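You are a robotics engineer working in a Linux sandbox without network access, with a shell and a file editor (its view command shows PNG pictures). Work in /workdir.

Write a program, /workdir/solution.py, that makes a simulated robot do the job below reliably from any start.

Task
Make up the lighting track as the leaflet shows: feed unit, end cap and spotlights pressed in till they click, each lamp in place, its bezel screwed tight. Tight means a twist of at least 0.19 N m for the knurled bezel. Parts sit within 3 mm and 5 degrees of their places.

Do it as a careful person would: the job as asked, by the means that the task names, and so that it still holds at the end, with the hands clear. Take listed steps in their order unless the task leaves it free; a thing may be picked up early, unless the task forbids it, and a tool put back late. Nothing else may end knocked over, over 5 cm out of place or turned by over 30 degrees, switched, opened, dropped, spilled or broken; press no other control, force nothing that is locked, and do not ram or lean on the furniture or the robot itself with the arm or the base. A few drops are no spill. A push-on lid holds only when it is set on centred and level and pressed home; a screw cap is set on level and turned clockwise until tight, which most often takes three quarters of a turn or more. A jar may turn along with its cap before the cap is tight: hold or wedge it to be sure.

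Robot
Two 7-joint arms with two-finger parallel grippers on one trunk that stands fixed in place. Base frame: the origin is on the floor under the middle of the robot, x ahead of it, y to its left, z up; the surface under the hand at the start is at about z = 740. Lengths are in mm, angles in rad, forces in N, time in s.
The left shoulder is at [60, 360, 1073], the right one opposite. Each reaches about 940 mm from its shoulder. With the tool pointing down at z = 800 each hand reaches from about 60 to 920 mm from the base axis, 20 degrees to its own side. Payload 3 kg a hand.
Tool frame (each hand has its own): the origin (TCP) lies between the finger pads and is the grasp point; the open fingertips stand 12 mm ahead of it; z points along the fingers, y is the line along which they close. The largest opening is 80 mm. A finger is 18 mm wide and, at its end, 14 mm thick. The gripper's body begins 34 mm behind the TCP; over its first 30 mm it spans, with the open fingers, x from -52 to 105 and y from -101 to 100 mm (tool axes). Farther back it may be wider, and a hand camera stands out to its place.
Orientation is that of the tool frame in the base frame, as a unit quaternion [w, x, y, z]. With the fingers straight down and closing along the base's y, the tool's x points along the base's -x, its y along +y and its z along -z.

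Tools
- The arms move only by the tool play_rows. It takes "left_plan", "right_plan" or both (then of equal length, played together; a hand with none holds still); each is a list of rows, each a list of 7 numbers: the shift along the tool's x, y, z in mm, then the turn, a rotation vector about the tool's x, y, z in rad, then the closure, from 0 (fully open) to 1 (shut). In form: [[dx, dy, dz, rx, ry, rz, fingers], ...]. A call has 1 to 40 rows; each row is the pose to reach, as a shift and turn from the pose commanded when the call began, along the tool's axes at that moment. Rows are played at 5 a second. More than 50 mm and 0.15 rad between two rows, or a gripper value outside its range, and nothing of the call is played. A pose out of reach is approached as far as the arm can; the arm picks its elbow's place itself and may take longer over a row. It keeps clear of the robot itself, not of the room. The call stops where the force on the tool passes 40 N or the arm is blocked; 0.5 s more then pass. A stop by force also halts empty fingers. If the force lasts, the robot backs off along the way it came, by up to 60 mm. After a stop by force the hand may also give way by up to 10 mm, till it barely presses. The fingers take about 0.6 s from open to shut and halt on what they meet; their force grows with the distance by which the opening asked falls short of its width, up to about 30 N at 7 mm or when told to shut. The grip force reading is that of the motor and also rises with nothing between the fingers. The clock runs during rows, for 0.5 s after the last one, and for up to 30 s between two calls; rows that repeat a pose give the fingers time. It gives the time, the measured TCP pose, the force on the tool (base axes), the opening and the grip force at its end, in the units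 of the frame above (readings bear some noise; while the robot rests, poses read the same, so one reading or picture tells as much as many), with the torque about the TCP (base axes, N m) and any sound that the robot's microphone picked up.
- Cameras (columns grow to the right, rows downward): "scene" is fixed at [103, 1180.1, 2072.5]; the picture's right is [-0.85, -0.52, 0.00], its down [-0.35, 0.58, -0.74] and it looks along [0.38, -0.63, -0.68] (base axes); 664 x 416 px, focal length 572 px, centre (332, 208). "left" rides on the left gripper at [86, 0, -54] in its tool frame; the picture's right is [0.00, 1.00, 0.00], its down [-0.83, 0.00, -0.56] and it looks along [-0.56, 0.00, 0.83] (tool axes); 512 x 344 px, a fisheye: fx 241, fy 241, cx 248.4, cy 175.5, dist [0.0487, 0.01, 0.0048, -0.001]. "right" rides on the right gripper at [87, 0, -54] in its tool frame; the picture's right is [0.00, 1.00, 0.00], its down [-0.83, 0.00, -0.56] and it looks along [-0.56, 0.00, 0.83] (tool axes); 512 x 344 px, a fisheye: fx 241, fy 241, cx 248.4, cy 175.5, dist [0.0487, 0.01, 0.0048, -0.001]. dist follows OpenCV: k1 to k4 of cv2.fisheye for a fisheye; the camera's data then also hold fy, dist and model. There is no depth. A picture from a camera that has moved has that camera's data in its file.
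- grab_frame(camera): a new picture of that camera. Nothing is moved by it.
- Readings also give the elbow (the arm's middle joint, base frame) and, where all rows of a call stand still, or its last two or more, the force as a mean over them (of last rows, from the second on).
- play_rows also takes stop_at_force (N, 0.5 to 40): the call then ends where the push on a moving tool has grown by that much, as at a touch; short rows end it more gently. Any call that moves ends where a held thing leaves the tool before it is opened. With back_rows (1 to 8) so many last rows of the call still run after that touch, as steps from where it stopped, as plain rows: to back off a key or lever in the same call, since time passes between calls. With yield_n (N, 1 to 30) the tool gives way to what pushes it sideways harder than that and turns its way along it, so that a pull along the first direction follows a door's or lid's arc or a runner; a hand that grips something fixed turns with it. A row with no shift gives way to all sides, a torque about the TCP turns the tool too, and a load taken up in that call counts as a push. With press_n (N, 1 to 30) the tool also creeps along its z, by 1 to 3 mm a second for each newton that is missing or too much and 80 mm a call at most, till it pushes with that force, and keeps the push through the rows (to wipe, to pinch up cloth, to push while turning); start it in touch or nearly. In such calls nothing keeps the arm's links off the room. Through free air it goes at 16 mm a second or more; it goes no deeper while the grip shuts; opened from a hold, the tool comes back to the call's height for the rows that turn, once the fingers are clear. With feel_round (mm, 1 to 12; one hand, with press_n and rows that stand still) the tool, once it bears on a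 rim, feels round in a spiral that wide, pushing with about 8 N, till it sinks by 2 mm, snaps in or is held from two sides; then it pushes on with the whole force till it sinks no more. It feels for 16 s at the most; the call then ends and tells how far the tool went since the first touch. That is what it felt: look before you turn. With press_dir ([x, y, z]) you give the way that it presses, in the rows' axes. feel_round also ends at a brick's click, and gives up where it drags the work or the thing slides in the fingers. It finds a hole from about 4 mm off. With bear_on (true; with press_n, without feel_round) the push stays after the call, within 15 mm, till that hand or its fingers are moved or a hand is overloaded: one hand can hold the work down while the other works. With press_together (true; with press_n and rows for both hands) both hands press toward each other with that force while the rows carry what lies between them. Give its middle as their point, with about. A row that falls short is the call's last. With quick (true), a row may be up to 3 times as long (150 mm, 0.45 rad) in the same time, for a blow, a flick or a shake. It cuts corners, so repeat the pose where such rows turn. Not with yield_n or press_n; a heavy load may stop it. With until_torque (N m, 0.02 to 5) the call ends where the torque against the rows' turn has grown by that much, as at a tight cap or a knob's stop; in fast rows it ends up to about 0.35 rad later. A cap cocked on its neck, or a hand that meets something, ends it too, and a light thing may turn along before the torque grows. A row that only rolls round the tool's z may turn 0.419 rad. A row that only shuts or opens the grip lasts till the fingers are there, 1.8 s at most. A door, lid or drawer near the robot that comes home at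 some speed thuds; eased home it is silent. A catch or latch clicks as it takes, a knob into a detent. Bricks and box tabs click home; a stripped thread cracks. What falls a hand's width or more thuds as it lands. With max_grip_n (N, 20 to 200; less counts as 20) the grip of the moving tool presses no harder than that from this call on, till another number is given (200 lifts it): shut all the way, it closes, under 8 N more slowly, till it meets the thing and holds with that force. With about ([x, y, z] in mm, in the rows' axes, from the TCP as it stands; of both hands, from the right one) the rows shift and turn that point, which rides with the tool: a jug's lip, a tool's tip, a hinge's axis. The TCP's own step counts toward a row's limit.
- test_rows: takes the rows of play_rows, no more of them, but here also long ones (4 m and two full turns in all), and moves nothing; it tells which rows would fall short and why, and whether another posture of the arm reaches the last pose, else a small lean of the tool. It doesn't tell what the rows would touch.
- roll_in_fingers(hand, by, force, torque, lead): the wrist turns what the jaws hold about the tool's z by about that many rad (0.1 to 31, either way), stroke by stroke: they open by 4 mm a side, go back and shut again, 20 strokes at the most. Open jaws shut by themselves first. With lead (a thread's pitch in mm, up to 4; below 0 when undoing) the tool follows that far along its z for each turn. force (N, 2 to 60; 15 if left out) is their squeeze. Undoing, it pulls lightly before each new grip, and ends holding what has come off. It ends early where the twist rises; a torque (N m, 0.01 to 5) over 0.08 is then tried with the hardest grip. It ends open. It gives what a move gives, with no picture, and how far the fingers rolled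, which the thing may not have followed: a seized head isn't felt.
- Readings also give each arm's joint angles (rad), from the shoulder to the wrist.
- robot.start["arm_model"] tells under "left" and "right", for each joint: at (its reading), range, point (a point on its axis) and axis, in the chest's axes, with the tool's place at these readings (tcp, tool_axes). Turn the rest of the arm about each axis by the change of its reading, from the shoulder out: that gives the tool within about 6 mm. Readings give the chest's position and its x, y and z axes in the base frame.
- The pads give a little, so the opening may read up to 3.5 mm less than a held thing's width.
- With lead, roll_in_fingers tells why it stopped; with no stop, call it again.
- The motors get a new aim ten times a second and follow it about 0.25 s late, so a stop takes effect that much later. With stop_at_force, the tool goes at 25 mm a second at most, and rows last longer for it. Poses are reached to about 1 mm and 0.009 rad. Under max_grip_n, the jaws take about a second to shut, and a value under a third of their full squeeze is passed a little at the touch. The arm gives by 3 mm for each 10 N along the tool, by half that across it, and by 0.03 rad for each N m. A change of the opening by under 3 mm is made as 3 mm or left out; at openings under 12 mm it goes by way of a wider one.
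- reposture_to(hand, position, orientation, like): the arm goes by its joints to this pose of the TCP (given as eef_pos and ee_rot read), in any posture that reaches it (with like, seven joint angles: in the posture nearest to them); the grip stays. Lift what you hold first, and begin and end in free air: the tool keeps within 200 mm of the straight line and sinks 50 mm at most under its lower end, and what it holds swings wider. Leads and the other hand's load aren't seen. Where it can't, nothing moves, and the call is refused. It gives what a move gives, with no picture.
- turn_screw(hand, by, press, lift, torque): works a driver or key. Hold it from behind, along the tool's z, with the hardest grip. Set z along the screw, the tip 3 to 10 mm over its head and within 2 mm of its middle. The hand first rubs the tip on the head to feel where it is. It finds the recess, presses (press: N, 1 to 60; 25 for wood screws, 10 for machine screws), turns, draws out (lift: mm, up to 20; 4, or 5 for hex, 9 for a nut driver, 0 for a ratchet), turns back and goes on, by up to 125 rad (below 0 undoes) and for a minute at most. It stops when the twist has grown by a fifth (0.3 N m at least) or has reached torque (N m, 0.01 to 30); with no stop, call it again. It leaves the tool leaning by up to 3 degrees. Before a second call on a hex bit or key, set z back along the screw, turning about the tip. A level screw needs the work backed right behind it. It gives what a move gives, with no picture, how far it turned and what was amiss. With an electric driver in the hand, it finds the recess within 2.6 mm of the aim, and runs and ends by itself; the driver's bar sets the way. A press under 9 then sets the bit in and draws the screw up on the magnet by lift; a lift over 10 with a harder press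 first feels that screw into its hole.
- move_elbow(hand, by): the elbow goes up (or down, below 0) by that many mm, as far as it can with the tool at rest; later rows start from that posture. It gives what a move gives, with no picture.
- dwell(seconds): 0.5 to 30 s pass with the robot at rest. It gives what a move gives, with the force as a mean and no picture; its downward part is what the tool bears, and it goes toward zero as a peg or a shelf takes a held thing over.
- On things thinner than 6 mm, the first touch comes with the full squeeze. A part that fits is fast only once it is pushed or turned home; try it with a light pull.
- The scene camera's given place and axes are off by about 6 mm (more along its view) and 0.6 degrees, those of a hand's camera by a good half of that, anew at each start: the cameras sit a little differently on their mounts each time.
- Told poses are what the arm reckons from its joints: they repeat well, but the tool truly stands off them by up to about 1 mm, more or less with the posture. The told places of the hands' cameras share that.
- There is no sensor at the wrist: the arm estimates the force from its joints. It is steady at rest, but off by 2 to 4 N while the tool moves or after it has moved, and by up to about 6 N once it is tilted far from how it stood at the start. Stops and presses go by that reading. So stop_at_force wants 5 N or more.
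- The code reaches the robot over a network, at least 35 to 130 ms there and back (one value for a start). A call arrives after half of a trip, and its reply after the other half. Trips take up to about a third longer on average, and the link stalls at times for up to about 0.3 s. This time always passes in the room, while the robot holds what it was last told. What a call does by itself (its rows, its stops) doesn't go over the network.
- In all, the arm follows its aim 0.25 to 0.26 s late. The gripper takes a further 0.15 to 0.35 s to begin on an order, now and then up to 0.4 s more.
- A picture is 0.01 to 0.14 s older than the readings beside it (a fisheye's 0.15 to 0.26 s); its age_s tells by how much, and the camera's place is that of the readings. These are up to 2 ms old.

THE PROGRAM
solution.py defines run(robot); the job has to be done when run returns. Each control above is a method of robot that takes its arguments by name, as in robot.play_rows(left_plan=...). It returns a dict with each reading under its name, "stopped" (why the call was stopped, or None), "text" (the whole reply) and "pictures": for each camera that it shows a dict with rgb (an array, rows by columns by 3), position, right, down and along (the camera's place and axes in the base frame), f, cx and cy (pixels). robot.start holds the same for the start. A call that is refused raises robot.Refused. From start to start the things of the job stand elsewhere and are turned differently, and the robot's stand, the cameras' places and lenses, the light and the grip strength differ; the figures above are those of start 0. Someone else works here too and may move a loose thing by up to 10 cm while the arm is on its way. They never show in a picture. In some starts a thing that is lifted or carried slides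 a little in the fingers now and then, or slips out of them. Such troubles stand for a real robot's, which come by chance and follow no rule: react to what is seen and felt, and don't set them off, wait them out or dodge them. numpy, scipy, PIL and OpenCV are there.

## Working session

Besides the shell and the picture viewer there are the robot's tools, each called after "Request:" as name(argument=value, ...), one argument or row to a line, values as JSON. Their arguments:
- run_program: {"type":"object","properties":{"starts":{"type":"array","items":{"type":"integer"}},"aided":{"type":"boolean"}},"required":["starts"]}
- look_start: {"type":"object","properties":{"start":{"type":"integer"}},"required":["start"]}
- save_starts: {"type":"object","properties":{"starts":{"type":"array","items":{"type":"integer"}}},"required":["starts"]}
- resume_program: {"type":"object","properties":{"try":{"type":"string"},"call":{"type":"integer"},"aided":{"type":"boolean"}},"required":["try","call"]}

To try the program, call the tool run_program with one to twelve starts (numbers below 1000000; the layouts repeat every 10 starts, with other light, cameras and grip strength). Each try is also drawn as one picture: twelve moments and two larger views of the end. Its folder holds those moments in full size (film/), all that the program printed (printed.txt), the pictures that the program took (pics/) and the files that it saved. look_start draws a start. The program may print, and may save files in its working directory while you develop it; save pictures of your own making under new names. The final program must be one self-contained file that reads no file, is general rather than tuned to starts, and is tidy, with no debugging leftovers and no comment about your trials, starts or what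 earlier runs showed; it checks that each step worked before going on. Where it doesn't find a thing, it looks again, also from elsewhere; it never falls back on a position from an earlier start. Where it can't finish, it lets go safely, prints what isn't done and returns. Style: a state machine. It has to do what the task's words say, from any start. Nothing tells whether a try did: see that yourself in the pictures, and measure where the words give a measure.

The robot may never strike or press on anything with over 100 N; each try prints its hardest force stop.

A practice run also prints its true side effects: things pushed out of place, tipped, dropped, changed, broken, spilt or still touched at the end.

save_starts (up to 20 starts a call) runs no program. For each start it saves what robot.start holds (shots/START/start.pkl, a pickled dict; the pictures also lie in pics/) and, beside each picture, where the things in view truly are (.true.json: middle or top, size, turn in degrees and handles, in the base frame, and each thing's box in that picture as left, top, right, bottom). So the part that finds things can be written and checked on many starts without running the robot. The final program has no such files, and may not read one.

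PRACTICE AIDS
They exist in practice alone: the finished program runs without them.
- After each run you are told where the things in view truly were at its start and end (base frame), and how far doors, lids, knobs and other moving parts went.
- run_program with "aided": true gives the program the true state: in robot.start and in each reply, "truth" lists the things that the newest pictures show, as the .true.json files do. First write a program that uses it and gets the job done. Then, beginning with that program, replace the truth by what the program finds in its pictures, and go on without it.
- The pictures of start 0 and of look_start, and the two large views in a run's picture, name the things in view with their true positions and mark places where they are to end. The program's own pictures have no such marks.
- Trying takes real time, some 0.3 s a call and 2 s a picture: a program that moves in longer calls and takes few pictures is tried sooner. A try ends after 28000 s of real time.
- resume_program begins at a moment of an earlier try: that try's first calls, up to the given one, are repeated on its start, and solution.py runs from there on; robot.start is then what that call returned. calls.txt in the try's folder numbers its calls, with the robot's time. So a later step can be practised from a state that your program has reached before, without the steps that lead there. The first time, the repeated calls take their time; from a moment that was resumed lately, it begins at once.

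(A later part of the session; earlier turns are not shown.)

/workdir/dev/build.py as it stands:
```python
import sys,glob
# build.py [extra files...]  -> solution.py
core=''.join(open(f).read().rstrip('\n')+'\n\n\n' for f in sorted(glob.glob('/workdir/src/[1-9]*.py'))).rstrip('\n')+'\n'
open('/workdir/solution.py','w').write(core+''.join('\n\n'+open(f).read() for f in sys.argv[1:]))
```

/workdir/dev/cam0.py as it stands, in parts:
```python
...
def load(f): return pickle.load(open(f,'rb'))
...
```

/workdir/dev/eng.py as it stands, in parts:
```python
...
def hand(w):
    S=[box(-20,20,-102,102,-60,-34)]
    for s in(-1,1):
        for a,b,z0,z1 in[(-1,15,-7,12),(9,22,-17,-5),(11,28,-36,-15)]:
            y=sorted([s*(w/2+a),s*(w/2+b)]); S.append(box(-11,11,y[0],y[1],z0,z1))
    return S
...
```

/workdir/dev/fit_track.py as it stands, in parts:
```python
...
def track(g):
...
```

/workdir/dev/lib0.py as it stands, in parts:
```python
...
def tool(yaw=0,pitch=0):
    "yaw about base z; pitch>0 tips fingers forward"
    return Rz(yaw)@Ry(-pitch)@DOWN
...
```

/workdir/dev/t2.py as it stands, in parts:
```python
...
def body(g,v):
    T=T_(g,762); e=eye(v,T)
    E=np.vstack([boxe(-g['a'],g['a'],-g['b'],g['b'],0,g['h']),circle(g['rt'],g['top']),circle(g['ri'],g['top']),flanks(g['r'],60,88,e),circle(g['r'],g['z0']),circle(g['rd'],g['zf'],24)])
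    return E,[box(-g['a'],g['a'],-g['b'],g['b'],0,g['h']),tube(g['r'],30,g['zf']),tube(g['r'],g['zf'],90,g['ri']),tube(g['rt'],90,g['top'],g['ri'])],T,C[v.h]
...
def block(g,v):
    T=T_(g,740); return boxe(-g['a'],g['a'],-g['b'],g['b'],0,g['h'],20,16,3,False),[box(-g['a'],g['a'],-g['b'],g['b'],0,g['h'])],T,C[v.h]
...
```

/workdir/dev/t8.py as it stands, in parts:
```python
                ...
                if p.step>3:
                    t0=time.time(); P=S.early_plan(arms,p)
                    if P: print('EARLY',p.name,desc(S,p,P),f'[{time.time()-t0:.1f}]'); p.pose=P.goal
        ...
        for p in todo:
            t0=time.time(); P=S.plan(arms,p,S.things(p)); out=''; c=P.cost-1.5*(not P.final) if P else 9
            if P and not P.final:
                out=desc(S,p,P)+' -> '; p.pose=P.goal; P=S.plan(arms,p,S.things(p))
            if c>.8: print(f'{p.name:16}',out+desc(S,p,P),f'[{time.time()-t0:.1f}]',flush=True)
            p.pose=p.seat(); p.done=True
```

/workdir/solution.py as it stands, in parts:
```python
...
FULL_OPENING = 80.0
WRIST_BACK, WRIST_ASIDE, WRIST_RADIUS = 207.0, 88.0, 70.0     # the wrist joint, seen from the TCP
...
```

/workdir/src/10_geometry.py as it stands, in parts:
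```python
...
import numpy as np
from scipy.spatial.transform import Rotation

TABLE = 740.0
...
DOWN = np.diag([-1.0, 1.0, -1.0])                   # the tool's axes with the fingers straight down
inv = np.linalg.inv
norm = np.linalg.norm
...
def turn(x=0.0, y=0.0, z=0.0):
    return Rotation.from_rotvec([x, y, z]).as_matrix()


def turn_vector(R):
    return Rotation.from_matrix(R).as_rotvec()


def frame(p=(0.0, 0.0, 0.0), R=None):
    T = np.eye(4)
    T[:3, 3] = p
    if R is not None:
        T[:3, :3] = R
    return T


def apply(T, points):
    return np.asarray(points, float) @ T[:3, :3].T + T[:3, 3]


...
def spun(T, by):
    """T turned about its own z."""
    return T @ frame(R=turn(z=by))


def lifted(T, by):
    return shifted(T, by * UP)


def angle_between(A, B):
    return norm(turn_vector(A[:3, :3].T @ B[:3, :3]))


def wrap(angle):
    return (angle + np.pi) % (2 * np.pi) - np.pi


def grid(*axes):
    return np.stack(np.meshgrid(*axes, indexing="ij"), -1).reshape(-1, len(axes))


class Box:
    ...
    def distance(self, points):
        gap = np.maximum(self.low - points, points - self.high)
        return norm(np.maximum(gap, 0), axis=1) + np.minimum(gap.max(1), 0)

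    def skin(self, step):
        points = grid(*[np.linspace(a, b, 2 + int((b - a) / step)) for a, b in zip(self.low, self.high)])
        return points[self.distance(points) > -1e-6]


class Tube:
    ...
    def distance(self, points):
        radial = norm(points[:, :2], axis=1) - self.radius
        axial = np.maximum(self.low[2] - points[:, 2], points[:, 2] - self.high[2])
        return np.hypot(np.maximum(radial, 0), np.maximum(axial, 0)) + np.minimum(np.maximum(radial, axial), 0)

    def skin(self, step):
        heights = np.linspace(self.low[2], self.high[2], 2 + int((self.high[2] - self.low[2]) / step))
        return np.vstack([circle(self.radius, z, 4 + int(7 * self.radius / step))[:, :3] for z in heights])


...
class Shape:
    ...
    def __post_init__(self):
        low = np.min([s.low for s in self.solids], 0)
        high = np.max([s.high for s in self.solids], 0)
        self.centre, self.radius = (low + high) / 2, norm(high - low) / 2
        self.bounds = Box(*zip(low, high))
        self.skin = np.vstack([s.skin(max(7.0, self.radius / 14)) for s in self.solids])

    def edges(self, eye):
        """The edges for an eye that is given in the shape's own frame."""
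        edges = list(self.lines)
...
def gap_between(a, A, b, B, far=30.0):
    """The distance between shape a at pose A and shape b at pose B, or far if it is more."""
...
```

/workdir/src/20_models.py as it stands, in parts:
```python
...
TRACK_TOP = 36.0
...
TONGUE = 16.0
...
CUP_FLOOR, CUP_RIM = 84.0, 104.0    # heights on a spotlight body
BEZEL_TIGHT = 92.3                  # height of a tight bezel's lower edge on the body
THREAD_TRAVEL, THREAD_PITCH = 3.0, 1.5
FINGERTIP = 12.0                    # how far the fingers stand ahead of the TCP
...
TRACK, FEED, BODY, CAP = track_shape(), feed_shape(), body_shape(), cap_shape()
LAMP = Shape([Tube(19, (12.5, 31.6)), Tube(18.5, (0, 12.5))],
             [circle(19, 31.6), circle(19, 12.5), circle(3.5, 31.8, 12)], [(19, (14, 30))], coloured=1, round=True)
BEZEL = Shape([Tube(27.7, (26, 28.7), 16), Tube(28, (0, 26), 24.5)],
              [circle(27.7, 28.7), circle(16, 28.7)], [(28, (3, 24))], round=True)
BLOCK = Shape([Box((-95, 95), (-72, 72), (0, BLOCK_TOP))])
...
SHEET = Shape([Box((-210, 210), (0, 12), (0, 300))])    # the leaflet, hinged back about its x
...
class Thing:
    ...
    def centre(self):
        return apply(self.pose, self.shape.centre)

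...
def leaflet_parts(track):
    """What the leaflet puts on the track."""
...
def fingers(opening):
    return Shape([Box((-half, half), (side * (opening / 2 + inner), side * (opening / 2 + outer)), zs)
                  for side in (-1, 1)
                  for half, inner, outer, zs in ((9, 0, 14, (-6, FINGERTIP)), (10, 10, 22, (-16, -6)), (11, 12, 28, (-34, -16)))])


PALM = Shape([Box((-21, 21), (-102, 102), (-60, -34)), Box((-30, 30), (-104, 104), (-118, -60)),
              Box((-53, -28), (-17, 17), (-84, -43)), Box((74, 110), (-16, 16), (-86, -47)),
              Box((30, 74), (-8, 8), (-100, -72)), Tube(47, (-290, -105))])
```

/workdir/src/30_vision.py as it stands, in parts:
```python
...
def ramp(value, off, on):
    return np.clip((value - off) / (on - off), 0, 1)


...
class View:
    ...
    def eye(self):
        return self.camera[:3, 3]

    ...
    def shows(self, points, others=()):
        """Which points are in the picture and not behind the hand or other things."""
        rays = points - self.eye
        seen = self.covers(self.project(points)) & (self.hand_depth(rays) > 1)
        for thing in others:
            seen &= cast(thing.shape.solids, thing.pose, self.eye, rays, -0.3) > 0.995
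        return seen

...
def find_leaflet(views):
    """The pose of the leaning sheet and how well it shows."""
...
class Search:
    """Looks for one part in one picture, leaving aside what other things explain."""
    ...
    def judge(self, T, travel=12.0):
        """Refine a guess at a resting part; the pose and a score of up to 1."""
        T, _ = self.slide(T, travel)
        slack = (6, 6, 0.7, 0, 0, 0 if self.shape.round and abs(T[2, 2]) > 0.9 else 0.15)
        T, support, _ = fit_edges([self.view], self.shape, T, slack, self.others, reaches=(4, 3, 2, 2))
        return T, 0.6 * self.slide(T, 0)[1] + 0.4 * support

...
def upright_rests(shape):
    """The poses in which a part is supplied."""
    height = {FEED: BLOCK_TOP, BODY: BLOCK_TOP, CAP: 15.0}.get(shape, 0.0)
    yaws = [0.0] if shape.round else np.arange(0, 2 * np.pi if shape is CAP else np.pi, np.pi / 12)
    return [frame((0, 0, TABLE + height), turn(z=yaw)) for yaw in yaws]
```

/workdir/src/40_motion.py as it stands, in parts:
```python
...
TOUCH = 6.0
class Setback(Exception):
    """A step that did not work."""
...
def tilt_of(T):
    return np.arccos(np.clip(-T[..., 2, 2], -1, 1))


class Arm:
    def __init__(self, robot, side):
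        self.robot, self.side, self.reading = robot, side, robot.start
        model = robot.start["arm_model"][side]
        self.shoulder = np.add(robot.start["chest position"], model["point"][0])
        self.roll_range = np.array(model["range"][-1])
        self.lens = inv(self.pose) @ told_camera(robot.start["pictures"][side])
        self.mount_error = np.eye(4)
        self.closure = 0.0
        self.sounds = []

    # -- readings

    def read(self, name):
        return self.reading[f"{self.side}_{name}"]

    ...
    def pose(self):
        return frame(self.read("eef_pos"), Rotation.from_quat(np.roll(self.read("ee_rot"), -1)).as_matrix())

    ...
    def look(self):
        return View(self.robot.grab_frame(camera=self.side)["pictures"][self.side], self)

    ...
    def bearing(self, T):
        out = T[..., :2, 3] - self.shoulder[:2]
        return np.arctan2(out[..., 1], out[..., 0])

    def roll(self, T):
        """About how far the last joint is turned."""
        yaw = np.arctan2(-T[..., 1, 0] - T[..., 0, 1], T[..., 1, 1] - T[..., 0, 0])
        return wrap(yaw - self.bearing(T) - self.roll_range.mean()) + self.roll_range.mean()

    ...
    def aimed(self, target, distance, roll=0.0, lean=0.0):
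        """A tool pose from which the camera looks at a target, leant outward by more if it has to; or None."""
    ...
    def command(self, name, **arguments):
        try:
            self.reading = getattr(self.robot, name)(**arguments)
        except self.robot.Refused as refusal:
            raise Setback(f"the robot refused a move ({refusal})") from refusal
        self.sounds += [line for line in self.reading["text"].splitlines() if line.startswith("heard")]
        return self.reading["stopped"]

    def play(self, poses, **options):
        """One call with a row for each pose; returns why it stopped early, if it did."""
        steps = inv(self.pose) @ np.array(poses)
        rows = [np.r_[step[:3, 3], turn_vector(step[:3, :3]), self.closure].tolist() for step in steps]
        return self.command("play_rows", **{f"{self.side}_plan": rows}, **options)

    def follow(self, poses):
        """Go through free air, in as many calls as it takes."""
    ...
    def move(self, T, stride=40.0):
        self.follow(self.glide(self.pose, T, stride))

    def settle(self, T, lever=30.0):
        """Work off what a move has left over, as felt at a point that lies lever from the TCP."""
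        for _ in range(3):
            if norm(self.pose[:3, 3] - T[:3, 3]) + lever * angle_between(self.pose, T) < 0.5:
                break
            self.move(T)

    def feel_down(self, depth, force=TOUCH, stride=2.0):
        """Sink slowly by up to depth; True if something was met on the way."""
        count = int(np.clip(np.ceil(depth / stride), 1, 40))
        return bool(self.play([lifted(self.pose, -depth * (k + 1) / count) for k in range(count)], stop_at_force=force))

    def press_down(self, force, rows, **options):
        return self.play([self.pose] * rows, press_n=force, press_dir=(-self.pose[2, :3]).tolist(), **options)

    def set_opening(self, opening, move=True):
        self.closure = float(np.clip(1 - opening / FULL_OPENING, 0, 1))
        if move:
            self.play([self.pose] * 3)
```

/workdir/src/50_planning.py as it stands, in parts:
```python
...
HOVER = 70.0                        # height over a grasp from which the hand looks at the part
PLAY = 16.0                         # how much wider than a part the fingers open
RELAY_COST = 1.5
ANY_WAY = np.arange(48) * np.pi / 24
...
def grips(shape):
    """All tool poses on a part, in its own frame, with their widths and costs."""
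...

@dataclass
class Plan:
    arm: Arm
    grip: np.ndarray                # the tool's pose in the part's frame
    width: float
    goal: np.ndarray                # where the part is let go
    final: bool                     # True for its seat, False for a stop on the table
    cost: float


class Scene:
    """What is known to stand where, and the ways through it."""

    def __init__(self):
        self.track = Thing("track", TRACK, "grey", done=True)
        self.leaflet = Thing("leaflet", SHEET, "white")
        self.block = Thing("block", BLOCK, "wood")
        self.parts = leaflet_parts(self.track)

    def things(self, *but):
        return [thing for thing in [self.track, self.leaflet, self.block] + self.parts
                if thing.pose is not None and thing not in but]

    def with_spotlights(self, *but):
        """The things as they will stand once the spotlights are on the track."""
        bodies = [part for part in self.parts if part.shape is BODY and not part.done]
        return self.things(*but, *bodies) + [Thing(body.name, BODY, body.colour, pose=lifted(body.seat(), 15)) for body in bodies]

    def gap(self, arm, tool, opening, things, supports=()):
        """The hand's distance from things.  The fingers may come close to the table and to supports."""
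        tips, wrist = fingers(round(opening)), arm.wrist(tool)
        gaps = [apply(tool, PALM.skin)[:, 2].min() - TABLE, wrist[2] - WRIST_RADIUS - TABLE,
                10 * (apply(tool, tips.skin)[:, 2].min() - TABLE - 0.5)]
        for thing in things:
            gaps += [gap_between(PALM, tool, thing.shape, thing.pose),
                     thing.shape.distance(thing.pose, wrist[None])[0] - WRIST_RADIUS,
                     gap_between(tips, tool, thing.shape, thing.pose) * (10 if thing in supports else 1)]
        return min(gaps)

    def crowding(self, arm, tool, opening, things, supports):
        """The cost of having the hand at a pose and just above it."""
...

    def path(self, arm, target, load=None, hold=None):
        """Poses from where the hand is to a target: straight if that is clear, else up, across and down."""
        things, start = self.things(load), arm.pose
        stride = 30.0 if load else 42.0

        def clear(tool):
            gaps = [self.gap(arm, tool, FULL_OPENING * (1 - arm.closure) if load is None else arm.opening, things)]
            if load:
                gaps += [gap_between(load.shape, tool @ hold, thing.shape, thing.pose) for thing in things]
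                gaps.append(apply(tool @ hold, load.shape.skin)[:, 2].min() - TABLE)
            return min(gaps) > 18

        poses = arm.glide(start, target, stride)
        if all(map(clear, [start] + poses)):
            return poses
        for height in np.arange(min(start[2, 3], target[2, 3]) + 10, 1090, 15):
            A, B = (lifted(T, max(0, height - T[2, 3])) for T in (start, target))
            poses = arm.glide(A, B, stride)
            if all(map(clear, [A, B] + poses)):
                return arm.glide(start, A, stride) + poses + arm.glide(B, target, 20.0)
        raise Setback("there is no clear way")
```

```bash
kill -- -$(cat /tmp/bash_jobs.1000/f21dc531105d/pid); cd /workdir; export OMP_NUM_THREADS=1 OPENBLAS_NUM_THREADS=1; python3 - <<'E'
p='src/50_planning.py'; s=open(p).read()
head=s[:s.index("@dataclass\nclass Plan")]
path=s[s.index("    def path("):]
new='''@dataclass
class Plan:
    arm: Arm
    grip: np.ndarray                # the tool's pose in the part's frame
    width: float
    goal: np.ndarray                # where the part is let go
    final: bool                     # True for its seat, False for a stop on the table
    cost: float


def over_table(arm, tools, openings):
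    """The hand's distance from the table.  That of the fingers counts tenfold, for they may come close."""
    palm = (tools[..., 2, :3] @ PALM.hull.T).min(-1)
    tips = np.minimum(FINGERTIP * tools[..., 2, 2], 0) - 9 * np.abs(tools[..., 2, 0]) - (openings / 2 + 14) * np.abs(tools[..., 2, 1])
    height = tools[..., 2, 3] - TABLE
    return np.min([height + palm, 10 * (height + tips - 0.5), arm.wrist(tools)[..., 2] - WRIST_RADIUS - TABLE], 0)


def hand_gap(arm, tool, opening, things, supports=(), least=2.0):
    """The hand's distance from things and the table, or anything under least.  The fingers may come close to supports."""
    gap, wrist = over_table(arm, tool, opening), arm.wrist(tool)[None]
    for thing in sorted(things, key=lambda thing: norm(thing.centre() - tool[:3, 3])):
        if gap < least:
            break
        gap = min(gap, gap_between(PALM, tool, thing.shape, thing.pose),
                  gap_between(fingers(round(opening)), tool, thing.shape, thing.pose) * (10 if thing in supports else 1),
                  thing.shape.distance(thing.pose, wrist)[0] - WRIST_RADIUS)
    return gap


class Scene:
    """What is known to stand where."""

    def __init__(self):
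        self.track = Thing("track", TRACK, "grey", done=True)
        self.leaflet = Thing("leaflet", SHEET, "white")
        self.block = Thing("block", BLOCK, "wood")
        self.parts = leaflet_parts(self.track)

    def things(self, *but):
        return [thing for thing in [self.track, self.leaflet, self.block] + self.parts
                if thing.pose is not None and thing not in but]

    def with_spotlights(self, *but):
        """The things as they will stand once the spotlights are on the track."""
        bodies = [part for part in self.parts if part.shape is BODY and not part.done]
        return self.things(*but, *bodies) + [replace(body, pose=lifted(body.seat(), 15)) for body in bodies]

    def free_spots(self, part, count):
        """Bare places on the robot's side of the track, the handiest first."""
        spots = grid(np.arange(500, 700, 20.0), np.arange(-300, 600, 20.0), [TABLE + 15])
        room = np.min([thing.shape.distance(thing.pose, spots) for thing in self.things(part)], 0) - part.shape.radius
        costs = (norm(spots - part.seat()[:3, 3], axis=1) + norm(spots - part.centre(), axis=1)) / 300 + 2 * ramp(room, 90, 40)
        costs[room < 40] = np.inf
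        found = []
        while len(found) < count and np.isfinite(costs.min()):
            found.append(spots[costs.argmin()])
            costs[norm(spots - found[-1], axis=1) < 55] = np.inf
        return found

'''+path.replace("self.gap(arm, tool, FULL_OPENING * (1 - arm.closure) if load is None else arm.opening, things)","hand_gap(arm, tool, arm.opening if load else FULL_OPENING * (1 - arm.closure), things, least=18)")+'''

class Planner:
    """Finds how one part is best brought to its seat among some things."""

    def __init__(self, scene, arms, part, things):
        self.scene, self.arms, self.part, self.things = scene, arms, part, things
        self.supports = [scene.block, part.host, part.needs]
        self.known = {}

    def crowding(self, arm, tool, width):
        """The cost of having the open hand at a pose and just above it."""
        key = (arm.side, width, *np.round(tool[:3, 3]), *np.round(50 * tool[:3, :3].ravel()))
        if key not in self.known:
            gap = hand_gap(arm, tool, width + PLAY, self.things, self.supports)
            if gap > 2:
                gap = min(gap, hand_gap(arm, lifted(tool, 25), width + PLAY, self.things, self.supports))
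            self.known[key] = 2 * ramp(gap, 14, 2) ** 2 if gap > 2 else np.inf
        return self.known[key]

    def leg(self, arm, goals, final, limit=np.inf):
        """The cheapest way for an arm to bring the part to one of some (pose, cost) goals; or None."""
        part = self.part
        tools, widths, costs = grips(part.shape)

        def strain(poses, widths):
            return np.where(over_table(arm, poses, widths + PLAY) > 2, arm.strain(poses), np.inf)

        picks = part.pose @ tools
        costs = costs + strain(picks, widths) + 0.01 * arm.strain(lifted(picks, 110))
        if final and part.shape.round:
            costs = np.where(tilt_of(tools) < 0.01, costs, np.inf)
        for bad in part.bad_grips:
            costs = costs + 0.7 * (norm(picks[:, :3, :3] - bad[:3, :3], axis=(1, 2)) < 0.5)
        usable = np.nonzero(np.isfinite(costs))[0]
        table = np.array([costs[usable] + extra + strain(goal @ tools[usable], widths[usable]) for goal, extra in goals])
        best, budget = None, len(self.known) + 1200
        for g, u in zip(*np.unravel_index(np.argsort(table, axis=None)[:30000], table.shape)):
            k, cost = usable[u], table[g, u]
            if cost >= limit or len(self.known) > budget:
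                break
            cost += self.crowding(arm, picks[k], widths[k])
            if cost < limit:
                cost += self.crowding(arm, goals[g][0] @ tools[k], widths[k])
            if cost < limit and gap_between(PALM, tools[k], part.shape, np.eye(4)) > 1.5:
                best, limit = Plan(arm, tools[k], widths[k], goals[g][0], final, cost), cost
        return best

    def direct(self, limit=np.inf):
        """The best way to the seat in one go; or None."""
        part, seat = self.part, self.part.seat()
        if part.shape.round:
            goals = [(spun(lifted(seat, 8), spin), 0.0) for spin in ANY_WAY[::2]]
        elif part.shape is CAP:
            goals = [(seat, 0.0)]
        else:
            goals = [(goal, 2.0 * (goal[:3, 0] @ part.pose[:3, 0] < -0.5)) for goal in (seat, spun(seat, np.pi))]
        best = None
        for arm in self.arms:
            best = self.leg(arm, goals, True, best.cost if best else limit) or best
        return best

    def relay(self, limit=np.inf):
        """The best way to a stop on the table from which the part can go straight to its seat; or None."""
        part, best = self.part, None
        later = self.scene.with_spotlights(part) if part.shape.round else self.things
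        for rank, spot in enumerate(self.scene.free_spots(part, 8)):
            stop = frame((*spot[:2], TABLE - part.shape.bounds.low[2]), self.scene.track.pose[:3, :3])
            onward = Planner(self.scene, self.arms, replace(part, pose=stop, bad_grips=[]), later).direct(1.5)
            goals = [(spun(stop, spin), 0.0) for spin in (ANY_WAY[::2] if part.shape.round else [0.0])]
            for arm in self.arms if onward else []:
                extra = RELAY_COST + onward.cost + 0.04 * rank
                plan = self.leg(arm, goals, False, limit - extra)
                if plan:
                    best = replace(plan, cost=plan.cost + extra)
                    limit = best.cost
        return best

    def best(self):
        """The best first leg of the part's way; or None."""
        plan = self.direct()
        if self.part.shape is BODY or (plan and plan.cost < RELAY_COST):
            return plan
        return self.relay(plan.cost if plan else np.inf) or plan


def early_plan(scene, arms, part):
    """A relay for a part that the spotlights will be in the way of; or None."""
    later = Planner(scene, arms, part, scene.with_spotlights(part)).best()
    if later and later.cost < RELAY_COST + 0.9:
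        return None
    return Planner(scene, arms, part, scene.things(part)).relay(later.cost - 0.6 if later else np.inf)
'''
open(p,'w').write(head+new)
p='src/10_geometry.py'; s=open(p).read()
s=s.replace("for s in self.solids])\n\n    def edges","for s in self.solids])\n        self.hull = self.skin[ConvexHull(self.skin).vertices]\n\n    def edges").replace("from scipy.spatial.transform","from scipy.spatial import ConvexHull\nfrom scipy.spatial.transform")
open(p,'w').write(s)
p='dev/t8.py'; s=open(p).read()
s=s.replace("S.gap(","hand_gap(").replace("S.early_plan(arms,p)","early_plan(S,arms,p)").replace("S.plan(arms,p,S.things(p))","Planner(S,arms,p,S.things(p)).best()").replace("if c>.8:","if c>.8 or time.time()-t0>3:")
open(p,'w').write(s)
E
(timeout 280 python3 dev/t8.py 10 11 12 13 14 > /tmp/a.txt 2>&1 &  timeout 280 python3 dev/t8.py 15 16 17 18 19 > /tmp/b.txt 2>&1; wait); cat /tmp/a.txt /tmp/b.txt | cut -c1-170
```

```text
== 10
EARLY gold bezel l relay[560. 140.] c5.29 z26 w56 tilt0.63 roll-3.1/0.0 gap30/30 [8.9]
gold spotlight   l  c1.20 z81 w52 tilt0.31 roll0.4/0.8 gap16/12 [0.1]
black spotlight  l  c1.44 z81 w52 tilt0.39 roll-0.5/-0.2 gap30/13 [0.2]
== 11
end cap          l  c2.27 z14 w31 tilt0.47 roll-3.1/-2.6 gap30/27 [0.2]
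== 12
gold bezel       r  c0.80 z18 w56 tilt0.00 roll-0.4/-0.0 gap19/22 [0.1]
== 13
gold bezel       l relay[640. -80.] c3.20 z23 w56 tilt0.31 roll0.4/-0.0 gap10/30 -> l  c0.01 z18 w56 tilt0.00 roll-0.0/-0.1 gap30/18 [1.0]
== 14
gold bezel       r  c1.07 z18 w56 tilt0.00 roll-1.1/-0.0 gap10/22 [0.2]
== 15
== 16
feed unit        l relay[520. 400.] c2.76 z42 w19 tilt0.08 roll-0.2/0.7 gap12/30 -> l  c0.64 z42 w19 tilt0.00 roll1.7/1.6 gap30/17 [6.9]
EARLY gold bezel l relay[540. 240.] c3.66 z23 w56 tilt0.47 roll0.0/-0.0 gap15/15 [5.6]
== 17
end cap          l  c1.69 z14 w31 tilt0.31 roll-2.9/-2.6 gap22/14 [0.2]
gold spotlight   l  c1.18 z81 w52 tilt0.31 roll0.2/1.0 gap23/17 [0.1]
black spotlight  l  c3.12 z85 w52 tilt0.63 roll-0.6/0.1 gap30/9 [0.6]
== 18
black bezel      r relay[560. 140.] c4.45 z26 w56 tilt0.47 roll0.0/0.1 gap18/18 -> l  c0.05 z18 w56 tilt0.00 roll0.0/-0.4 gap30/19 [1.0]
== 19
gold spotlight   l  c0.90 z81 w52 tilt0.24 roll-0.3/-0.3 gap30/13 [0.1]
black bezel      r relay[ 620. -160.] c2.60 z18 w56 tilt0.31 roll0.1/0.0 gap29/29 -> l  c0.05 z18 w56 tilt0.00 roll-0.0/-0.3 gap30/13 [0.7]
```

```bash
cd /workdir; python3 - <<'E'
p='src/50_planning.py'; s=open(p).read()
s=s.replace('''        self.supports = [scene.block, part.host, part.needs]
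''','')
s=s.replace('''    def crowding(self, arm, tool, width):''','''    def crowding(self, arm, tool, width, *supports):''')
s=s.replace("self.things, self.supports)","self.things, supports)")
s=s.replace("cost += self.crowding(arm, picks[k], widths[k])","cost += self.crowding(arm, picks[k], widths[k], self.scene.block)")
s=s.replace("cost += self.crowding(arm, goals[g][0] @ tools[k], widths[k])","cost += self.crowding(arm, goals[g][0] @ tools[k], widths[k], *[part.host, part.needs] * final)")
s=s.replace("gaps.append(apply(tool @ hold, load.shape.skin)[:, 2].min() - TABLE)","gaps.append(lowest(load.shape, tool @ hold) - TABLE - 25)")
open(p,'w').write(s)
p='src/10_geometry.py'; s=open(p).read()
s+='''

def lowest(shape, T):
    return apply(T, shape.hull)[:, 2].min()


def highest(shape, T):
    return apply(T, shape.hull)[:, 2].max()
'''
open(p,'w').write(s)
p='src/40_motion.py'; s=open(p).read()
old=s[s.index("    def feel_down("):s.index("    def press_down(")]
new='''    def lower(self, T, force=TOUCH, stride=2.0):
        """Go slowly to a pose below, stopping at a touch that is felt twice; how much too high it ends."""
        for _ in range(4):
            start = self.pose
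            count = int(np.clip(np.ceil(norm(T[:3, 3] - start[:3, 3]) / stride), 1, 38))
            step = turn_vector(start[:3, :3].T @ T[:3, :3])
            poses = [frame(start[:3, 3] + share * (T[:3, 3] - start[:3, 3]), start[:3, :3] @ turn(*share * step))
                     for share in np.arange(1, count + 1) / count]
            if not self.play(poses + poses[-1:], stop_at_force=force) or start[2, 3] - self.pose[2, 3] < 1.5:
                break
        return self.pose[2, 3] - T[2, 3]

'''
s=s.replace(old,new)
s=s.replace('''        self.closure = 0.0
''','''        self.closure = 0.0
        self.parked = False
        self.home = frame((400, 1.45 * self.shoulder[1], 1060), DOWN)
''')
open(p,'w').write(s)
E
cat > src/60_job.py <<'E'
# ---------------------------------------------------------------------------- the job

LOOKOUTS = ((600, 130), (680, 450))     # x and distance to the arm's own side of the places to look from
SEEN = 0.56                             # the least score at which a part counts as found
MOST_SETBACKS = 10                      # for one part
PRESS_FORCE = 30.0
TIGHT = 0.45                            # N m: what is asked for, plus the noise of the reading
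# How far over its seat a part can first touch something.
ENTRY = {FEED: TONGUE, BODY: TONGUE, CAP: TONGUE, LAMP: CUP_RIM - CUP_FLOOR, BEZEL: CUP_FLOOR + 32 - BEZEL_TIGHT}


class State(Enum):
    SURVEY = auto()
    CHOOSE = auto()
    SEARCH = auto()
    APPROACH = auto()
    GRIP = auto()
    CARRY = auto()
    SET_DOWN = auto()
    INSERT = auto()
    PRESS = auto()
    SCREW = auto()
    CHECK = auto()
    RECOVER = auto()
    INSPECT = auto()
    FINISH = auto()


class Job:
    """The state machine.  Each state is a method that returns the next state or raises a Setback."""

    def __init__(self, robot):
        self.arms = [Arm(robot, "left"), Arm(robot, "right")]
        self.scene = Scene()
        self.arm = self.arms[0]         # the arm at work
        self.part = self.plan = None
        self.hold = None                # the part's pose in the tool frame while it is held
        self.last_seen = None
        self.looks = self.tries = 0

    def run(self):
        state = State.SURVEY
        while state is not State.FINISH:
            try:
                state = getattr(self, state.name.lower())()
            except Setback as setback:
                print(f"{(self.part or self.scene.track).name}: {setback}")
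                (self.part or self.scene.track).setbacks += 1
                state = State.RECOVER
        self.finish()

    # -- helpers

    def go(self, arm, target):
        """Bring an arm to a pose, with the other one out of its way."""
        for other in self.arms:
            if other is not arm:
                self.park(other)
        self.arm, arm.parked = arm, False
        arm.follow(self.scene.path(arm, target, None if self.hold is None else self.part, self.hold))

    def park(self, arm):
        if not arm.parked:
            arm.follow(self.scene.path(arm, arm.home))
            arm.parked = True

    def look_from(self, arm, tool):
        self.go(arm, tool)
        return arm.look()

    def nearest_arm(self, point):
        return min(self.arms, key=lambda arm: norm(arm.shoulder - point))

    def lookouts(self, arm):
        return [frame((x, y * np.sign(arm.shoulder[1]), 1060), DOWN) for x, y in LOOKOUTS]

    def calibrate(self, arm):
        """Learn from the track, seen from several sides, how the camera sits on the hand."""
        track = self.scene.track
        along = np.clip(apply(inv(track.pose), arm.shoulder)[0], -100, 130)
        target = apply(track.pose, (along, 0, TRACK_TOP))
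        tools = [arm.aimed(target, 240, roll, lean) for roll, lean in ((0, -0.3), (1.2, 0), (0, 0.3), (-1.2, 0))]
        views = [self.look_from(arm, tool) for tool in tools if tool is not None]
        slack = (5, 5, 3, 0.004, 0.004, 0.02, 4, 4, 4, 0.012, 0.012, 0.012)
        fits = [fit_edges(views, TRACK, track.pose @ frame((0, across, 0)), slack, self.scene.things(track), (9, 6, 4, 3, 2, 2))
                for across in (-5, 0, 5)]
        pose, support, error = max(fits, key=lambda fit: fit[1])
        if len(views) < 3 or support < 0.7:
            return False
        track.pose, arm.mount_error = pose, arm.mount_error @ error
        return True

    def find(self, part, views):
        """Look for a part all over some pictures."""
        pose, score = max((Search(view, part, self.scene.things(part)).best(upright_rests(part.shape)) for view in views),
                          key=lambda fit: fit[1])
        if score >= SEEN:
            part.pose = pose
        return score >= SEEN

    def find_again(self, part, view):
        """Look for a part where it was, then all over the picture."""
        pose, score = Search(view, part, self.scene.things(part)).judge(part.pose)
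        if score >= SEEN + 0.08:
            part.pose = pose
            return True
        return self.find(part, [view])

    def held_pose(self, view):
        """The pose of the part in the fingers, as a picture shows it."""
        part, tool = self.part, view.tool
        slack = (2.5, 0.7, 2.5, 0.01, 0.04, 0 if part.shape.round else 0.05)
        pose, support, _ = fit_edges([view], part.shape, tool @ self.hold, slack, (), (6, 4, 3, 2, 2), tool[:3, :3], tool[:3, 3])
        if support < 0.45:
            raise Setback("it doesn't sit in the fingers as it did")
        self.hold = inv(tool) @ pose
        return pose

    def holding(self):
        return self.hold is not None and abs(self.arm.opening - self.plan.width) < 6

    def tool_for(self, goal):
        """The tool pose that puts the held part at a goal, with the least turn of the hand."""
        now = self.arm.pose @ self.hold
        if self.part.shape.round:
            turned = goal[:3, :3].T @ now[:3, :3]
            goal = spun(goal, np.arctan2(turned[1, 0] - turned[0, 1], turned[0, 0] + turned[1, 1]))
        elif self.part.shape is not CAP and goal[:3, 0] @ now[:3, 0] < 0:
            goal = spun(goal, np.pi)
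        return goal @ inv(self.hold)

    def let_go(self):
        self.part.pose, self.hold = self.arm.pose @ self.hold, None
        self.arm.set_opening(self.plan.width + PLAY)

    def withdraw(self):
        self.arm.move(lifted(self.arm.pose, HOVER), 20.0)

    # -- states

    def survey(self):
        """Find the track, the leaflet and the parts, and calibrate the cameras."""
        scene, track = self.scene, self.scene.track
        views = [self.look_from(arm, tool) for arm in self.arms[::-1] for tool in self.lookouts(arm)]
        pose, support = max(map(find_track, views[::2]), key=lambda fit: fit[1])
        if support < 0.75:
            raise Setback("it can't be seen")
        track.pose = pose
        behind = apply(pose, (0, 280, 130))
        arm = self.nearest_arm(behind)
        front = self.look_from(arm, arm.aimed(behind, 420, 0, 0.6))
        pose, score = find_leaflet([front] + views[::2])
        scene.leaflet.pose = pose if score > 0.3 else None
        for part in sorted(scene.parts, key=lambda part: -part.shape.radius):
            self.find(part, views)
        standing = [part.pose for part in scene.parts if part.shape in (FEED, BODY) and part.pose is not None]
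        if standing:
            corners = np.array([apply(inv(standing[0]), pose[:3, 3]) for pose in standing])
            middle = apply(standing[0], (corners.min(0) + corners.max(0)) / 2)
            scene.block.pose = frame((*middle[:2], TABLE), standing[0][:3, :3])
        if not any([self.calibrate(each) for each in sorted(self.arms, key=lambda each: each is arm)]):
            raise Setback("the cameras can't be calibrated on it")
        return State.CHOOSE

    def choose(self):
        """Pick the next part of the leaflet's present step, and plan its way."""
        scene = self.scene
        open_parts = [part for part in scene.parts if not part.done and part.setbacks < MOST_SETBACKS]
        ready = [part for part in open_parts if part.needs.done]
        if not ready:
            return State.INSPECT
        ready = [part for part in ready if part.step == ready[0].step]
        needed = ready if ready[0].shape is not BODY else open_parts
        for self.part in needed:
            if self.part.pose is None:
                return State.SEARCH
        for self.part in needed[len(ready):]:
            self.plan = early_plan(scene, self.arms, self.part)
            if self.plan:
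                return State.APPROACH
        plans = [(Planner(scene, self.arms, part, scene.things(part)).best(), part) for part in ready]
        self.plan, self.part = min(plans, key=lambda pair: pair[0].cost if pair[0] else np.inf)
        if self.plan is None:
            self.last_seen, self.part.pose = self.part.centre(), None
            raise Setback("no grasp is in reach and clear")
        return State.APPROACH

    def search(self):
        """Look for a part: first round the place where it last was, then over the whole table."""
        part, looks = self.part, []
        if self.last_seen is not None:
            target = np.r_[self.last_seen[:2], TABLE + 20]
            arm = self.nearest_arm(target)
            looks += [(arm, arm.aimed(target, 340, roll, -0.2)) for roll in (0, 1.3, -1.3)]
        looks += [(arm, tool) for arm in self.arms for tool in self.lookouts(arm)]
        self.last_seen = None
        for arm, tool in looks:
            if tool is not None and self.find(part, [self.look_from(arm, tool)]):
                return State.CHOOSE
        part.setbacks += 2
        raise Setback("it can't be found")

    def approach(self):
        """Hover over the part and look again, for things may have been moved."""
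        part, plan, scene = self.part, self.plan, self.scene
        plan.arm.set_opening(plan.width + PLAY, move=False)
        view = self.look_from(plan.arm, lifted(part.pose @ plan.grip, HOVER))
        before = part.pose
        if not self.find_again(part, view):
            self.last_seen, part.pose = part.centre(), None
            raise Setback("it isn't where it was")
        for other in scene.parts:
            if other is not part and not other.done and other.pose is not None \
                    and norm(other.centre() - part.centre()) < 200 and view.shows(other.centre()[None], [part])[0]:
                self.find_again(other, view)
        pick = part.pose @ plan.grip
        if (norm(part.pose[:3, 3] - before[:3, 3]) < 15 and angle_between(part.pose, before) < 0.1
                and np.isfinite(plan.arm.strain(pick))
                and hand_gap(plan.arm, pick, plan.width + PLAY, scene.things(part), [scene.block]) > 2):
            self.looks = 0
            return State.GRIP
        self.looks += 1
        if self.looks % 4 == 0:
            raise Setback("its place doesn't settle")
        return State.CHOOSE

    def grip(self):
        part, plan, arm = self.part, self.plan, self.arm
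        pick = part.pose @ plan.grip
        above = lifted(pick, highest(part.shape, part.pose) - lowest(fingers(0), pick) + 8)
        arm.move(above, 20.0)
        arm.settle(above)
        self.last_seen = part.centre()
        if arm.lower(pick, 8.0, 4.0) > 2.5:
            part.bad_grips.append(pick)
            raise Setback("the fingers met something")
        arm.set_opening(0)
        if abs(arm.opening - plan.width) > 5:
            raise Setback(f"the fingers closed to {arm.opening:.0f} mm instead of {plan.width:.0f} mm")
        self.hold = inv(arm.pose) @ part.pose
        self.hold[1, 3] -= apply(self.hold, plan.grip[:3, 3])[1]
        self.origin, part.pose, self.tries = part.pose, None, 0
        return State.CARRY

    def carry(self):
        plan = self.plan
        height = ENTRY[self.part.shape] + 20 if plan.final else 45
        self.go(plan.arm, lifted(plan.goal @ plan.grip, height))
        if not self.holding():
            raise Setback("it has slipped out of the fingers")
        return State.INSERT if plan.final else State.SET_DOWN

    def set_down(self):
        arm = self.arm
        self.held_pose(arm.look())
        if arm.lower(lifted(self.tool_for(self.plan.goal), -3)) > 9:
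            raise Setback("its stop isn't free")
        self.let_go()
        self.part.pose = self.plan.goal @ inv(self.plan.goal) @ self.part.pose
        self.part.pose = frame((*self.part.pose[:2, 3], self.plan.goal[2, 3]), self.plan.goal[:3, :3])
        self.withdraw()
        return State.CHOOSE

    def insert(self):
        """See the part and its seat in one picture, line them up and go down till it touches."""
        part, arm, host = self.part, self.arm, self.part.host
        view = arm.look()
        held = replace(part, pose=self.held_pose(view))
        slack = (1.2, 1.2, 0.6, 0.002, 0.002, 0.003 if host.shape is TRACK else 0.02)
        pose, support, _ = fit_edges([view], host.shape, host.pose, slack, self.scene.things(host) + [held], (4, 3, 2, 2))
        self.seat = (pose if support > 0.5 else host.pose) @ frame(part.place)
        target = self.tool_for(self.seat)
        above = lifted(target, ENTRY[part.shape] + 5)
        arm.move(above, 15.0)
        arm.settle(above, norm(self.hold[:3, 3]) + 16)
        arm.sounds.clear()
        if part.shape is LAMP:
            short = max(0, apply(host.pose, (0, 0, CUP_RIM))[2] + 2 - lowest(fingers(0), target))
            if arm.lower(lifted(target, short)) > 3:
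                raise Setback("it doesn't go into the cup")
            self.let_go()
            return State.CHECK
        height = arm.lower(lifted(target, -3)) - 3
        if not self.holding():
            raise Setback("it has slipped out of the fingers")
        if height > (14 if part.shape is BEZEL else 4):
            raise Setback(f"it is stuck {height:.0f} mm over its seat")
        return State.SCREW if part.shape is BEZEL else State.PRESS

    def press(self):
        """Press the part in till it clicks."""
        arm = self.arm
        for rows in (8, 20):
            if not arm.sounds:
                arm.press_down(PRESS_FORCE, rows)
        if not arm.sounds:
            raise Setback("it doesn't click")
        self.let_go()
        return State.CHECK

    def screw(self):
        """Start the bezel on its thread, then turn it till it is tight."""
        arm, part = self.arm, self.part
        start = arm.pose
        arm.play([spun(start, 0.1 * k) for k in range(1, 13)], press_n=6)
        height = (arm.pose @ self.hold)[2, 3] - self.seat[2, 3]
        if height > THREAD_TRAVEL + 2.5:
            raise Setback("it doesn't take on the thread")
        self.let_go()
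        arm.move(frame(apply(self.seat, (0, 0, 18 + THREAD_TRAVEL)), turn(z=arm.bearing(self.seat)) @ DOWN))
        for _ in range(3):
            if arm.command("roll_in_fingers", hand=arm.side, by=16.0, force=30.0, torque=TIGHT, lead=THREAD_PITCH):
                break
        arm.set_opening(self.plan.width + PLAY)
        return State.CHECK

    def check(self):
        """Draw back and see that the part sits on its seat."""
        part = self.part
        self.withdraw()
        view = self.arm.look()
        pose, support, _ = fit_edges([view], part.shape, self.tool_for_seat(), (1.5, 1.5, 1.5, 0.01, 0.01, 0 if part.shape.round else 0.02),
                                     self.scene.things(part), (5, 3, 2, 2))
        part.pose, part.done = pose, True
        return State.CHOOSE

    def tool_for_seat(self):
        return self.seat

    def recover(self):
        """Get clear after a setback, and go on from what is left."""
        arm, part = self.arm, self.part
        if part is None:
            return State.SURVEY if self.scene.track.setbacks < 3 else State.FINISH
        if part.setbacks > MOST_SETBACKS + 3:
            return State.FINISH
        if self.holding():
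            self.tries += 1
            if self.tries == 3:
                self.plan = replace(self.plan, goal=self.origin, final=False)
            return State.CARRY if self.tries < 6 else State.FINISH
        if self.hold is not None:
            self.last_seen, self.hold = arm.pose[:3, 3], None
        if arm.closure > 0.9:
            arm.set_opening(self.plan.width + PLAY)
        if arm.pose[2, 3] < 950:
            self.withdraw()
        return State.CHOOSE

    def inspect(self):
        return State.FINISH

    def finish(self):
        if self.hold is not None:
            self.let_go()
        for arm in self.arms:
            self.park(arm)
        left = [part.name for part in self.scene.parts if not part.done]
        print("Not done: " + ", ".join(left) if left else "The track is made up.")


def run(robot):
    Job(robot).run()
E
cat > dev/dbg.py <<'E'
import pickle, time as _time, traceback
np.set_printoptions(precision=1,suppress=True,linewidth=200)
_KIND={'track feed unit':FEED,'track end cap':CAP,'spotlight body':BODY,'lamp module':LAMP,'knurled bezel':BEZEL}
_LOG={'views':[],'job':None,'truth':None,'state':'','n':0}
class _Spy:
    def __init__(s,r): s._r=r; s.start=r.start; s.Refused=r.Refused
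    def __getattr__(s,name):
        f=getattr(s._r,name)
        def g(**k):
            r=f(**k); _LOG['n']+=1
            if name=='grab_frame': _LOG['truth']=r.get('truth'); _LOG['pic']=r['pictures'][k['camera']]
            else:
                h=k.get('hand') or ('left' if 'left_plan' in k else 'right')
                extra=[x[:110] for x in r['text'].split('\n') if not x.startswith(('clock','left_','right_','chest','left j','right j'))]
                opt={a:b for a,b in k.items() if 'plan' not in a and a not in('press_dir','hand')}
                if extra or opt: print(f"    #{_LOG['n']} {h[0]} {name[:4]} {list(opt.values())} z{r[h+'_eef_pos'][2]} F{r[h+'_wrist_force']} Mz{r[h+'_moment'][2]} w{r[h+'_gripper_width']} g{r[h+'_grasp_force']}",*extra,sep=' | ')
            return r
        return g
def _err(shape,T):
    L=[t for t in (_LOG['truth'] or []) if _KIND.get(t['name']) is shape]
    if not L or T is None: return ''
    c=apply(T,shape.centre); t=min(L,key=lambda t:norm(c-t['centre'])); k=1 if shape is CAP else 2
    return f"err{c-t['centre']}"+('' if shape.round else f" yaw{np.degrees(wrap(k*(np.arctan2(T[1,0],T[0,0])-np.radians(t['yaw'])))/k):.1f}")+f" tilt{np.degrees(np.arccos(min(1,T[2,2]))):.1f}/{t['tilt']}"
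_look=Arm.look
def _look2(a):
    v=_look(a); j=_LOG['job']; v.n=len(_LOG['views'])
    rec=dict(_LOG['pic']); rec.update(side=a.side,tool=a.pose,opening=a.opening,mount=a.mount_error,truth=_LOG['truth'],state=_LOG['state'],call=_LOG['n'],part=j.part and j.part.name,hold=j.hold,
        poses={t.name:(t.pose,t.done) for t in j.scene.things()})
    _LOG['views'].append(1); rec['rgb']=cv2.imencode('.png',rec['rgb'])[1]; pickle.dump(rec,open(f'v{v.n:03d}.pkl','wb')); return v
Arm.look=_look2
_fit=fit_edges
def fit_edges(views,shape,T,*a,**k):
    r=_fit(views,shape,T,*a,**k)
    import sys; who=sys._getframe(1).f_code.co_name
    if who in('held_pose','insert','check','calibrate','screw','inspect','seated_pose') and views:
        d=r[0][:3,3]-T[:3,3]
        print(f"    fit {who} v{views[0].n} q{r[1]:.2f} d{d} rot{np.degrees(turn_vector(r[0][:3,:3]@T[:3,:3].T))} "+(_err(shape,r[0]) if shape is not TRACK else f"at{r[0][:3,3]}")+(f" mount{r[2][:3,3]}{np.degrees(turn_vector(r[2][:3,:3]))}" if who=='calibrate' else ''))
    return r
_judge=Search.judge
def _judge2(s,T,*a):
    r=_judge(s,T,*a)
    import sys; f=sys._getframe(1)
    if f.f_code.co_name=='find_again' and (f.f_locals['part'] is _LOG['job'].part or r[1]<.64): print(f"    judge {f.f_locals['part'].name} v{s.view.n} q{r[1]:.2f} d{r[0][:3,3]-T[:3,3]} {_err(s.shape,r[0])}")
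    return r
Search.judge=_judge2
_find=Job.find
def _find2(j,part,views):
    r=_find(j,part,views)
    if _LOG['state']!='survey' or not r: print(f"    find {part.name} v{views[0].n} {r} {part.pose[:3,3] if r else ''} {_err(part.shape,part.pose) if r else ''}")
    return r
Job.find=_find2
def _wrap(name):
    f=getattr(Job,name)
    def g(j):
        _LOG['state']=name; P=j.plan
        if name=='approach':
            A=j.part.pose@P.grip; print(f"APPROACH {j.part.name} #{_LOG['n']} t{j.arm.reading['clock']} {P.arm.side} {'seat' if P.final else P.goal[:2,3]} at{j.part.pose[:3,3]} c{P.cost:.2f} z{P.grip[2,3]:.0f} w{P.width} tilt{tilt_of(A):.2f} roll{P.arm.roll(A):.1f}")
        elif name not in('choose',): print(f"  {name} #{_LOG['n']}")
        r=f(j)
        if name=='grip': print(f"    width {j.arm.opening} force {j.arm.read('grasp_force')} hold{j.hold[:3,3]}")
        return r
    setattr(Job,name,g)
for _s in State: _wrap(_s.name.lower())
def run(robot):
    t0=_time.time(); j=Job(_Spy(robot)); _LOG['job']=j; j.run(); print('real',round(_time.time()-t0),'cpu',round(_time.process_time()),'pictures',len(_LOG['views']))
E
python3 dev/build.py dev/dbg.py; python3 -c "import solution"
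```

```text
(no output)
```

Request:
run_program(
  starts=[22],
  aided=true,
)

```text
start 22: the program ran to its end; ended at 915 s after 340 calls; force stops 2, the hardest at 40 N; side effects: none; picture: runs/013_start22/film.png
truly, at the start (base frame, mm): lamp module middle [599.0, -76.0, 756.0], turned -105.0 degrees; lamp module middle [661.0, -252.0, 756.0], turned -56.0 degrees; lamp module middle [700.0, -108.0, 756.0], turned -71.0 degrees; track feed unit middle [750.0, 460.0, 778.0], turned -120.0 degrees; track end cap middle [807.0, 42.0, 754.0], turned -103.0 degrees; spotlight body middle [872.0, 500.0, 806.0], turned -120.0 degrees; knurled bezel middle [818.0, -285.0, 754.0], turned -116.0 degrees; spotlight body middle [798.0, 543.0, 806.0], turned -120.0 degrees; knurled bezel middle [807.0, -197.0, 754.0], turned -107.0 degrees; spotlight body middle [824.0, 417.0, 806.0], turned -120.0 degrees; knurled bezel middle [801.0, -80.0, 754.0], turned -90.0 degrees
truly, at the end (base frame, mm): lamp module middle [725.0, 216.0, 876.0], turned -76.0 degrees; lamp module middle [725.0, 125.0, 876.0], turned -11.0 degrees; lamp module middle [726.0, 35.0, 876.0], turned -57.0 degrees; track feed unit middle [725.0, 305.0, 792.0], turned -89.0 degrees; track end cap middle [725.0, -40.0, 774.0], turned -89.0 degrees; spotlight body middle [725.0, 215.0, 820.0], turned -90.0 degrees; knurled bezel middle [725.0, 215.0, 883.0], turned -41.0 degrees; spotlight body middle [725.0, 125.0, 820.0], turned -89.0 degrees; knurled bezel middle [725.0, 125.0, 883.0], turned -139.0 degrees; spotlight body middle [725.0, 35.0, 820.0], turned -90.0 degrees; knurled bezel middle [725.0, 35.0, 883.0], turned -60.0 degrees
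 w72.8 g0.0 | stops so far: 2, the hardest at 40 N
    #323 l play [] z757.6 F[-0.6, 0.8, -0.4] Mz0.12 w54.8 g38.1 | stops so far: 2, the hardest at 40 N
    width 54.8 force 38.1 hold[ 0.  -0.  17.7]
  carry #323
    #324 l play [] z937.8 F[-1.0, -0.4, 0.5] Mz0.05 w54.8 g37.8 | stops so far: 2, the hardest at 40 N
  insert #324
    fit held_pose v55 q0.76 d[-0.1  0.6  0.4] rot[ 0.   0.2 -0. ] err[-0.3  0.8 -0.2] tilt0.4/0
    fit insert v55 q0.85 d[0.2 0.1 0.1] rot[0.  0.  0.2] err[0.2 0.5 0.1] yaw-0.3 tilt0.3/0
    #326 l play [] z914.7 F[1.0, 0.4, 0.2] Mz-0.05 w54.8 g38.2 | stops so far: 2, the hardest at 40 N
    #327 l play [] z913.5 F[0.6, 0.4, -0.8] Mz-0.02 w54.8 g37.9 | stops so far: 2, the hardest at 40 N
    #328 l play [] z914.7 F[0.0, 0.5, -1.4] Mz0.05 w54.8 g38.0 | stops so far: 2, the hardest at 40 N
    #329 l play [] z914.5 F[-0.8, 0.5, -0.7] Mz-0.04 w54.8 g37.7 | stops so far: 2, the hardest at 40 N
    #330 l play [6.0] z897.9 F[-0.8, -0.1, 0.4] Mz0.12 w54.8 g38.0 | stops so far: 2, the hardest at 40 N | stopped in row 11 (left hand): the force on the tool changed by as much as was asked; the commanded pose now l
    #331 l play [6.0] z897.5 F[-1.0, 0.9, 0.1] Mz0.05 w54.5 g38.5 | stops so far: 2, the hardest at 40 N | stopped in row 3 (left hand): the force on the tool changed by as much as was asked; the commanded pose now li
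  screw #331
    #332 l play [6] z889.1 F[-2.4, 3.2, 5.3] Mz0.03 w54.5 g37.7 | stops so far: 2, the hardest at 40 N
    #333 l play [] z889.0 F[-0.7, 0.2, 0.5] Mz0.02 w71.6 g0.0 | stops so far: 2, the hardest at 40 N
    #334 l play [] z887.2 F[-0.9, 2.1, 0.3] Mz0.01 w71.6 g0.0 | stops so far: 2, the hardest at 40 N
    #335 l roll [16.0, 30.0, 0.45, 1.5] z885.3 F[0.2, 1.0, 2.4] Mz-0.04 w69.9 g0.1 | stops so far: 2, the hardest at 40 N | fingers rolled: 12.27 | strokes: 6 | stopped: the twist at the wrist rose to the torque asked for
    #336 l play [] z885.3 F[0.2, 1.0, 2.4] Mz-0.03 w72.8 g0.0 | stops so far: 2, the hardest at 40 N
  check #336
    #337 l play [] z955.2 F[0.1, 1.4, -0.7] Mz-0.09 w72.8 g0.1 | stops so far: 2, the hardest at 40 N
    fit check v56 q0.97 d[-0.1 -0.3  0. ] rot[ 0.1 -0.  -0. ] err[-0.2  0.3 -0.3] tilt0.3/0
  inspect #338
  finish #338
    #339 l play [] z1050.9 F[-0.8, 0.4, 2.6] Mz0.08 w72.8 g0.1 | stops so far: 2, the hardest at 40 N
    #340 l play [] z1059.6 F[0.0, -0.1, 1.4] Mz-0.03 w72.8 g0.1 | stops so far: 2, the hardest at 40 N
The track is made up.
real 1356 cpu 99 pictures 57
```

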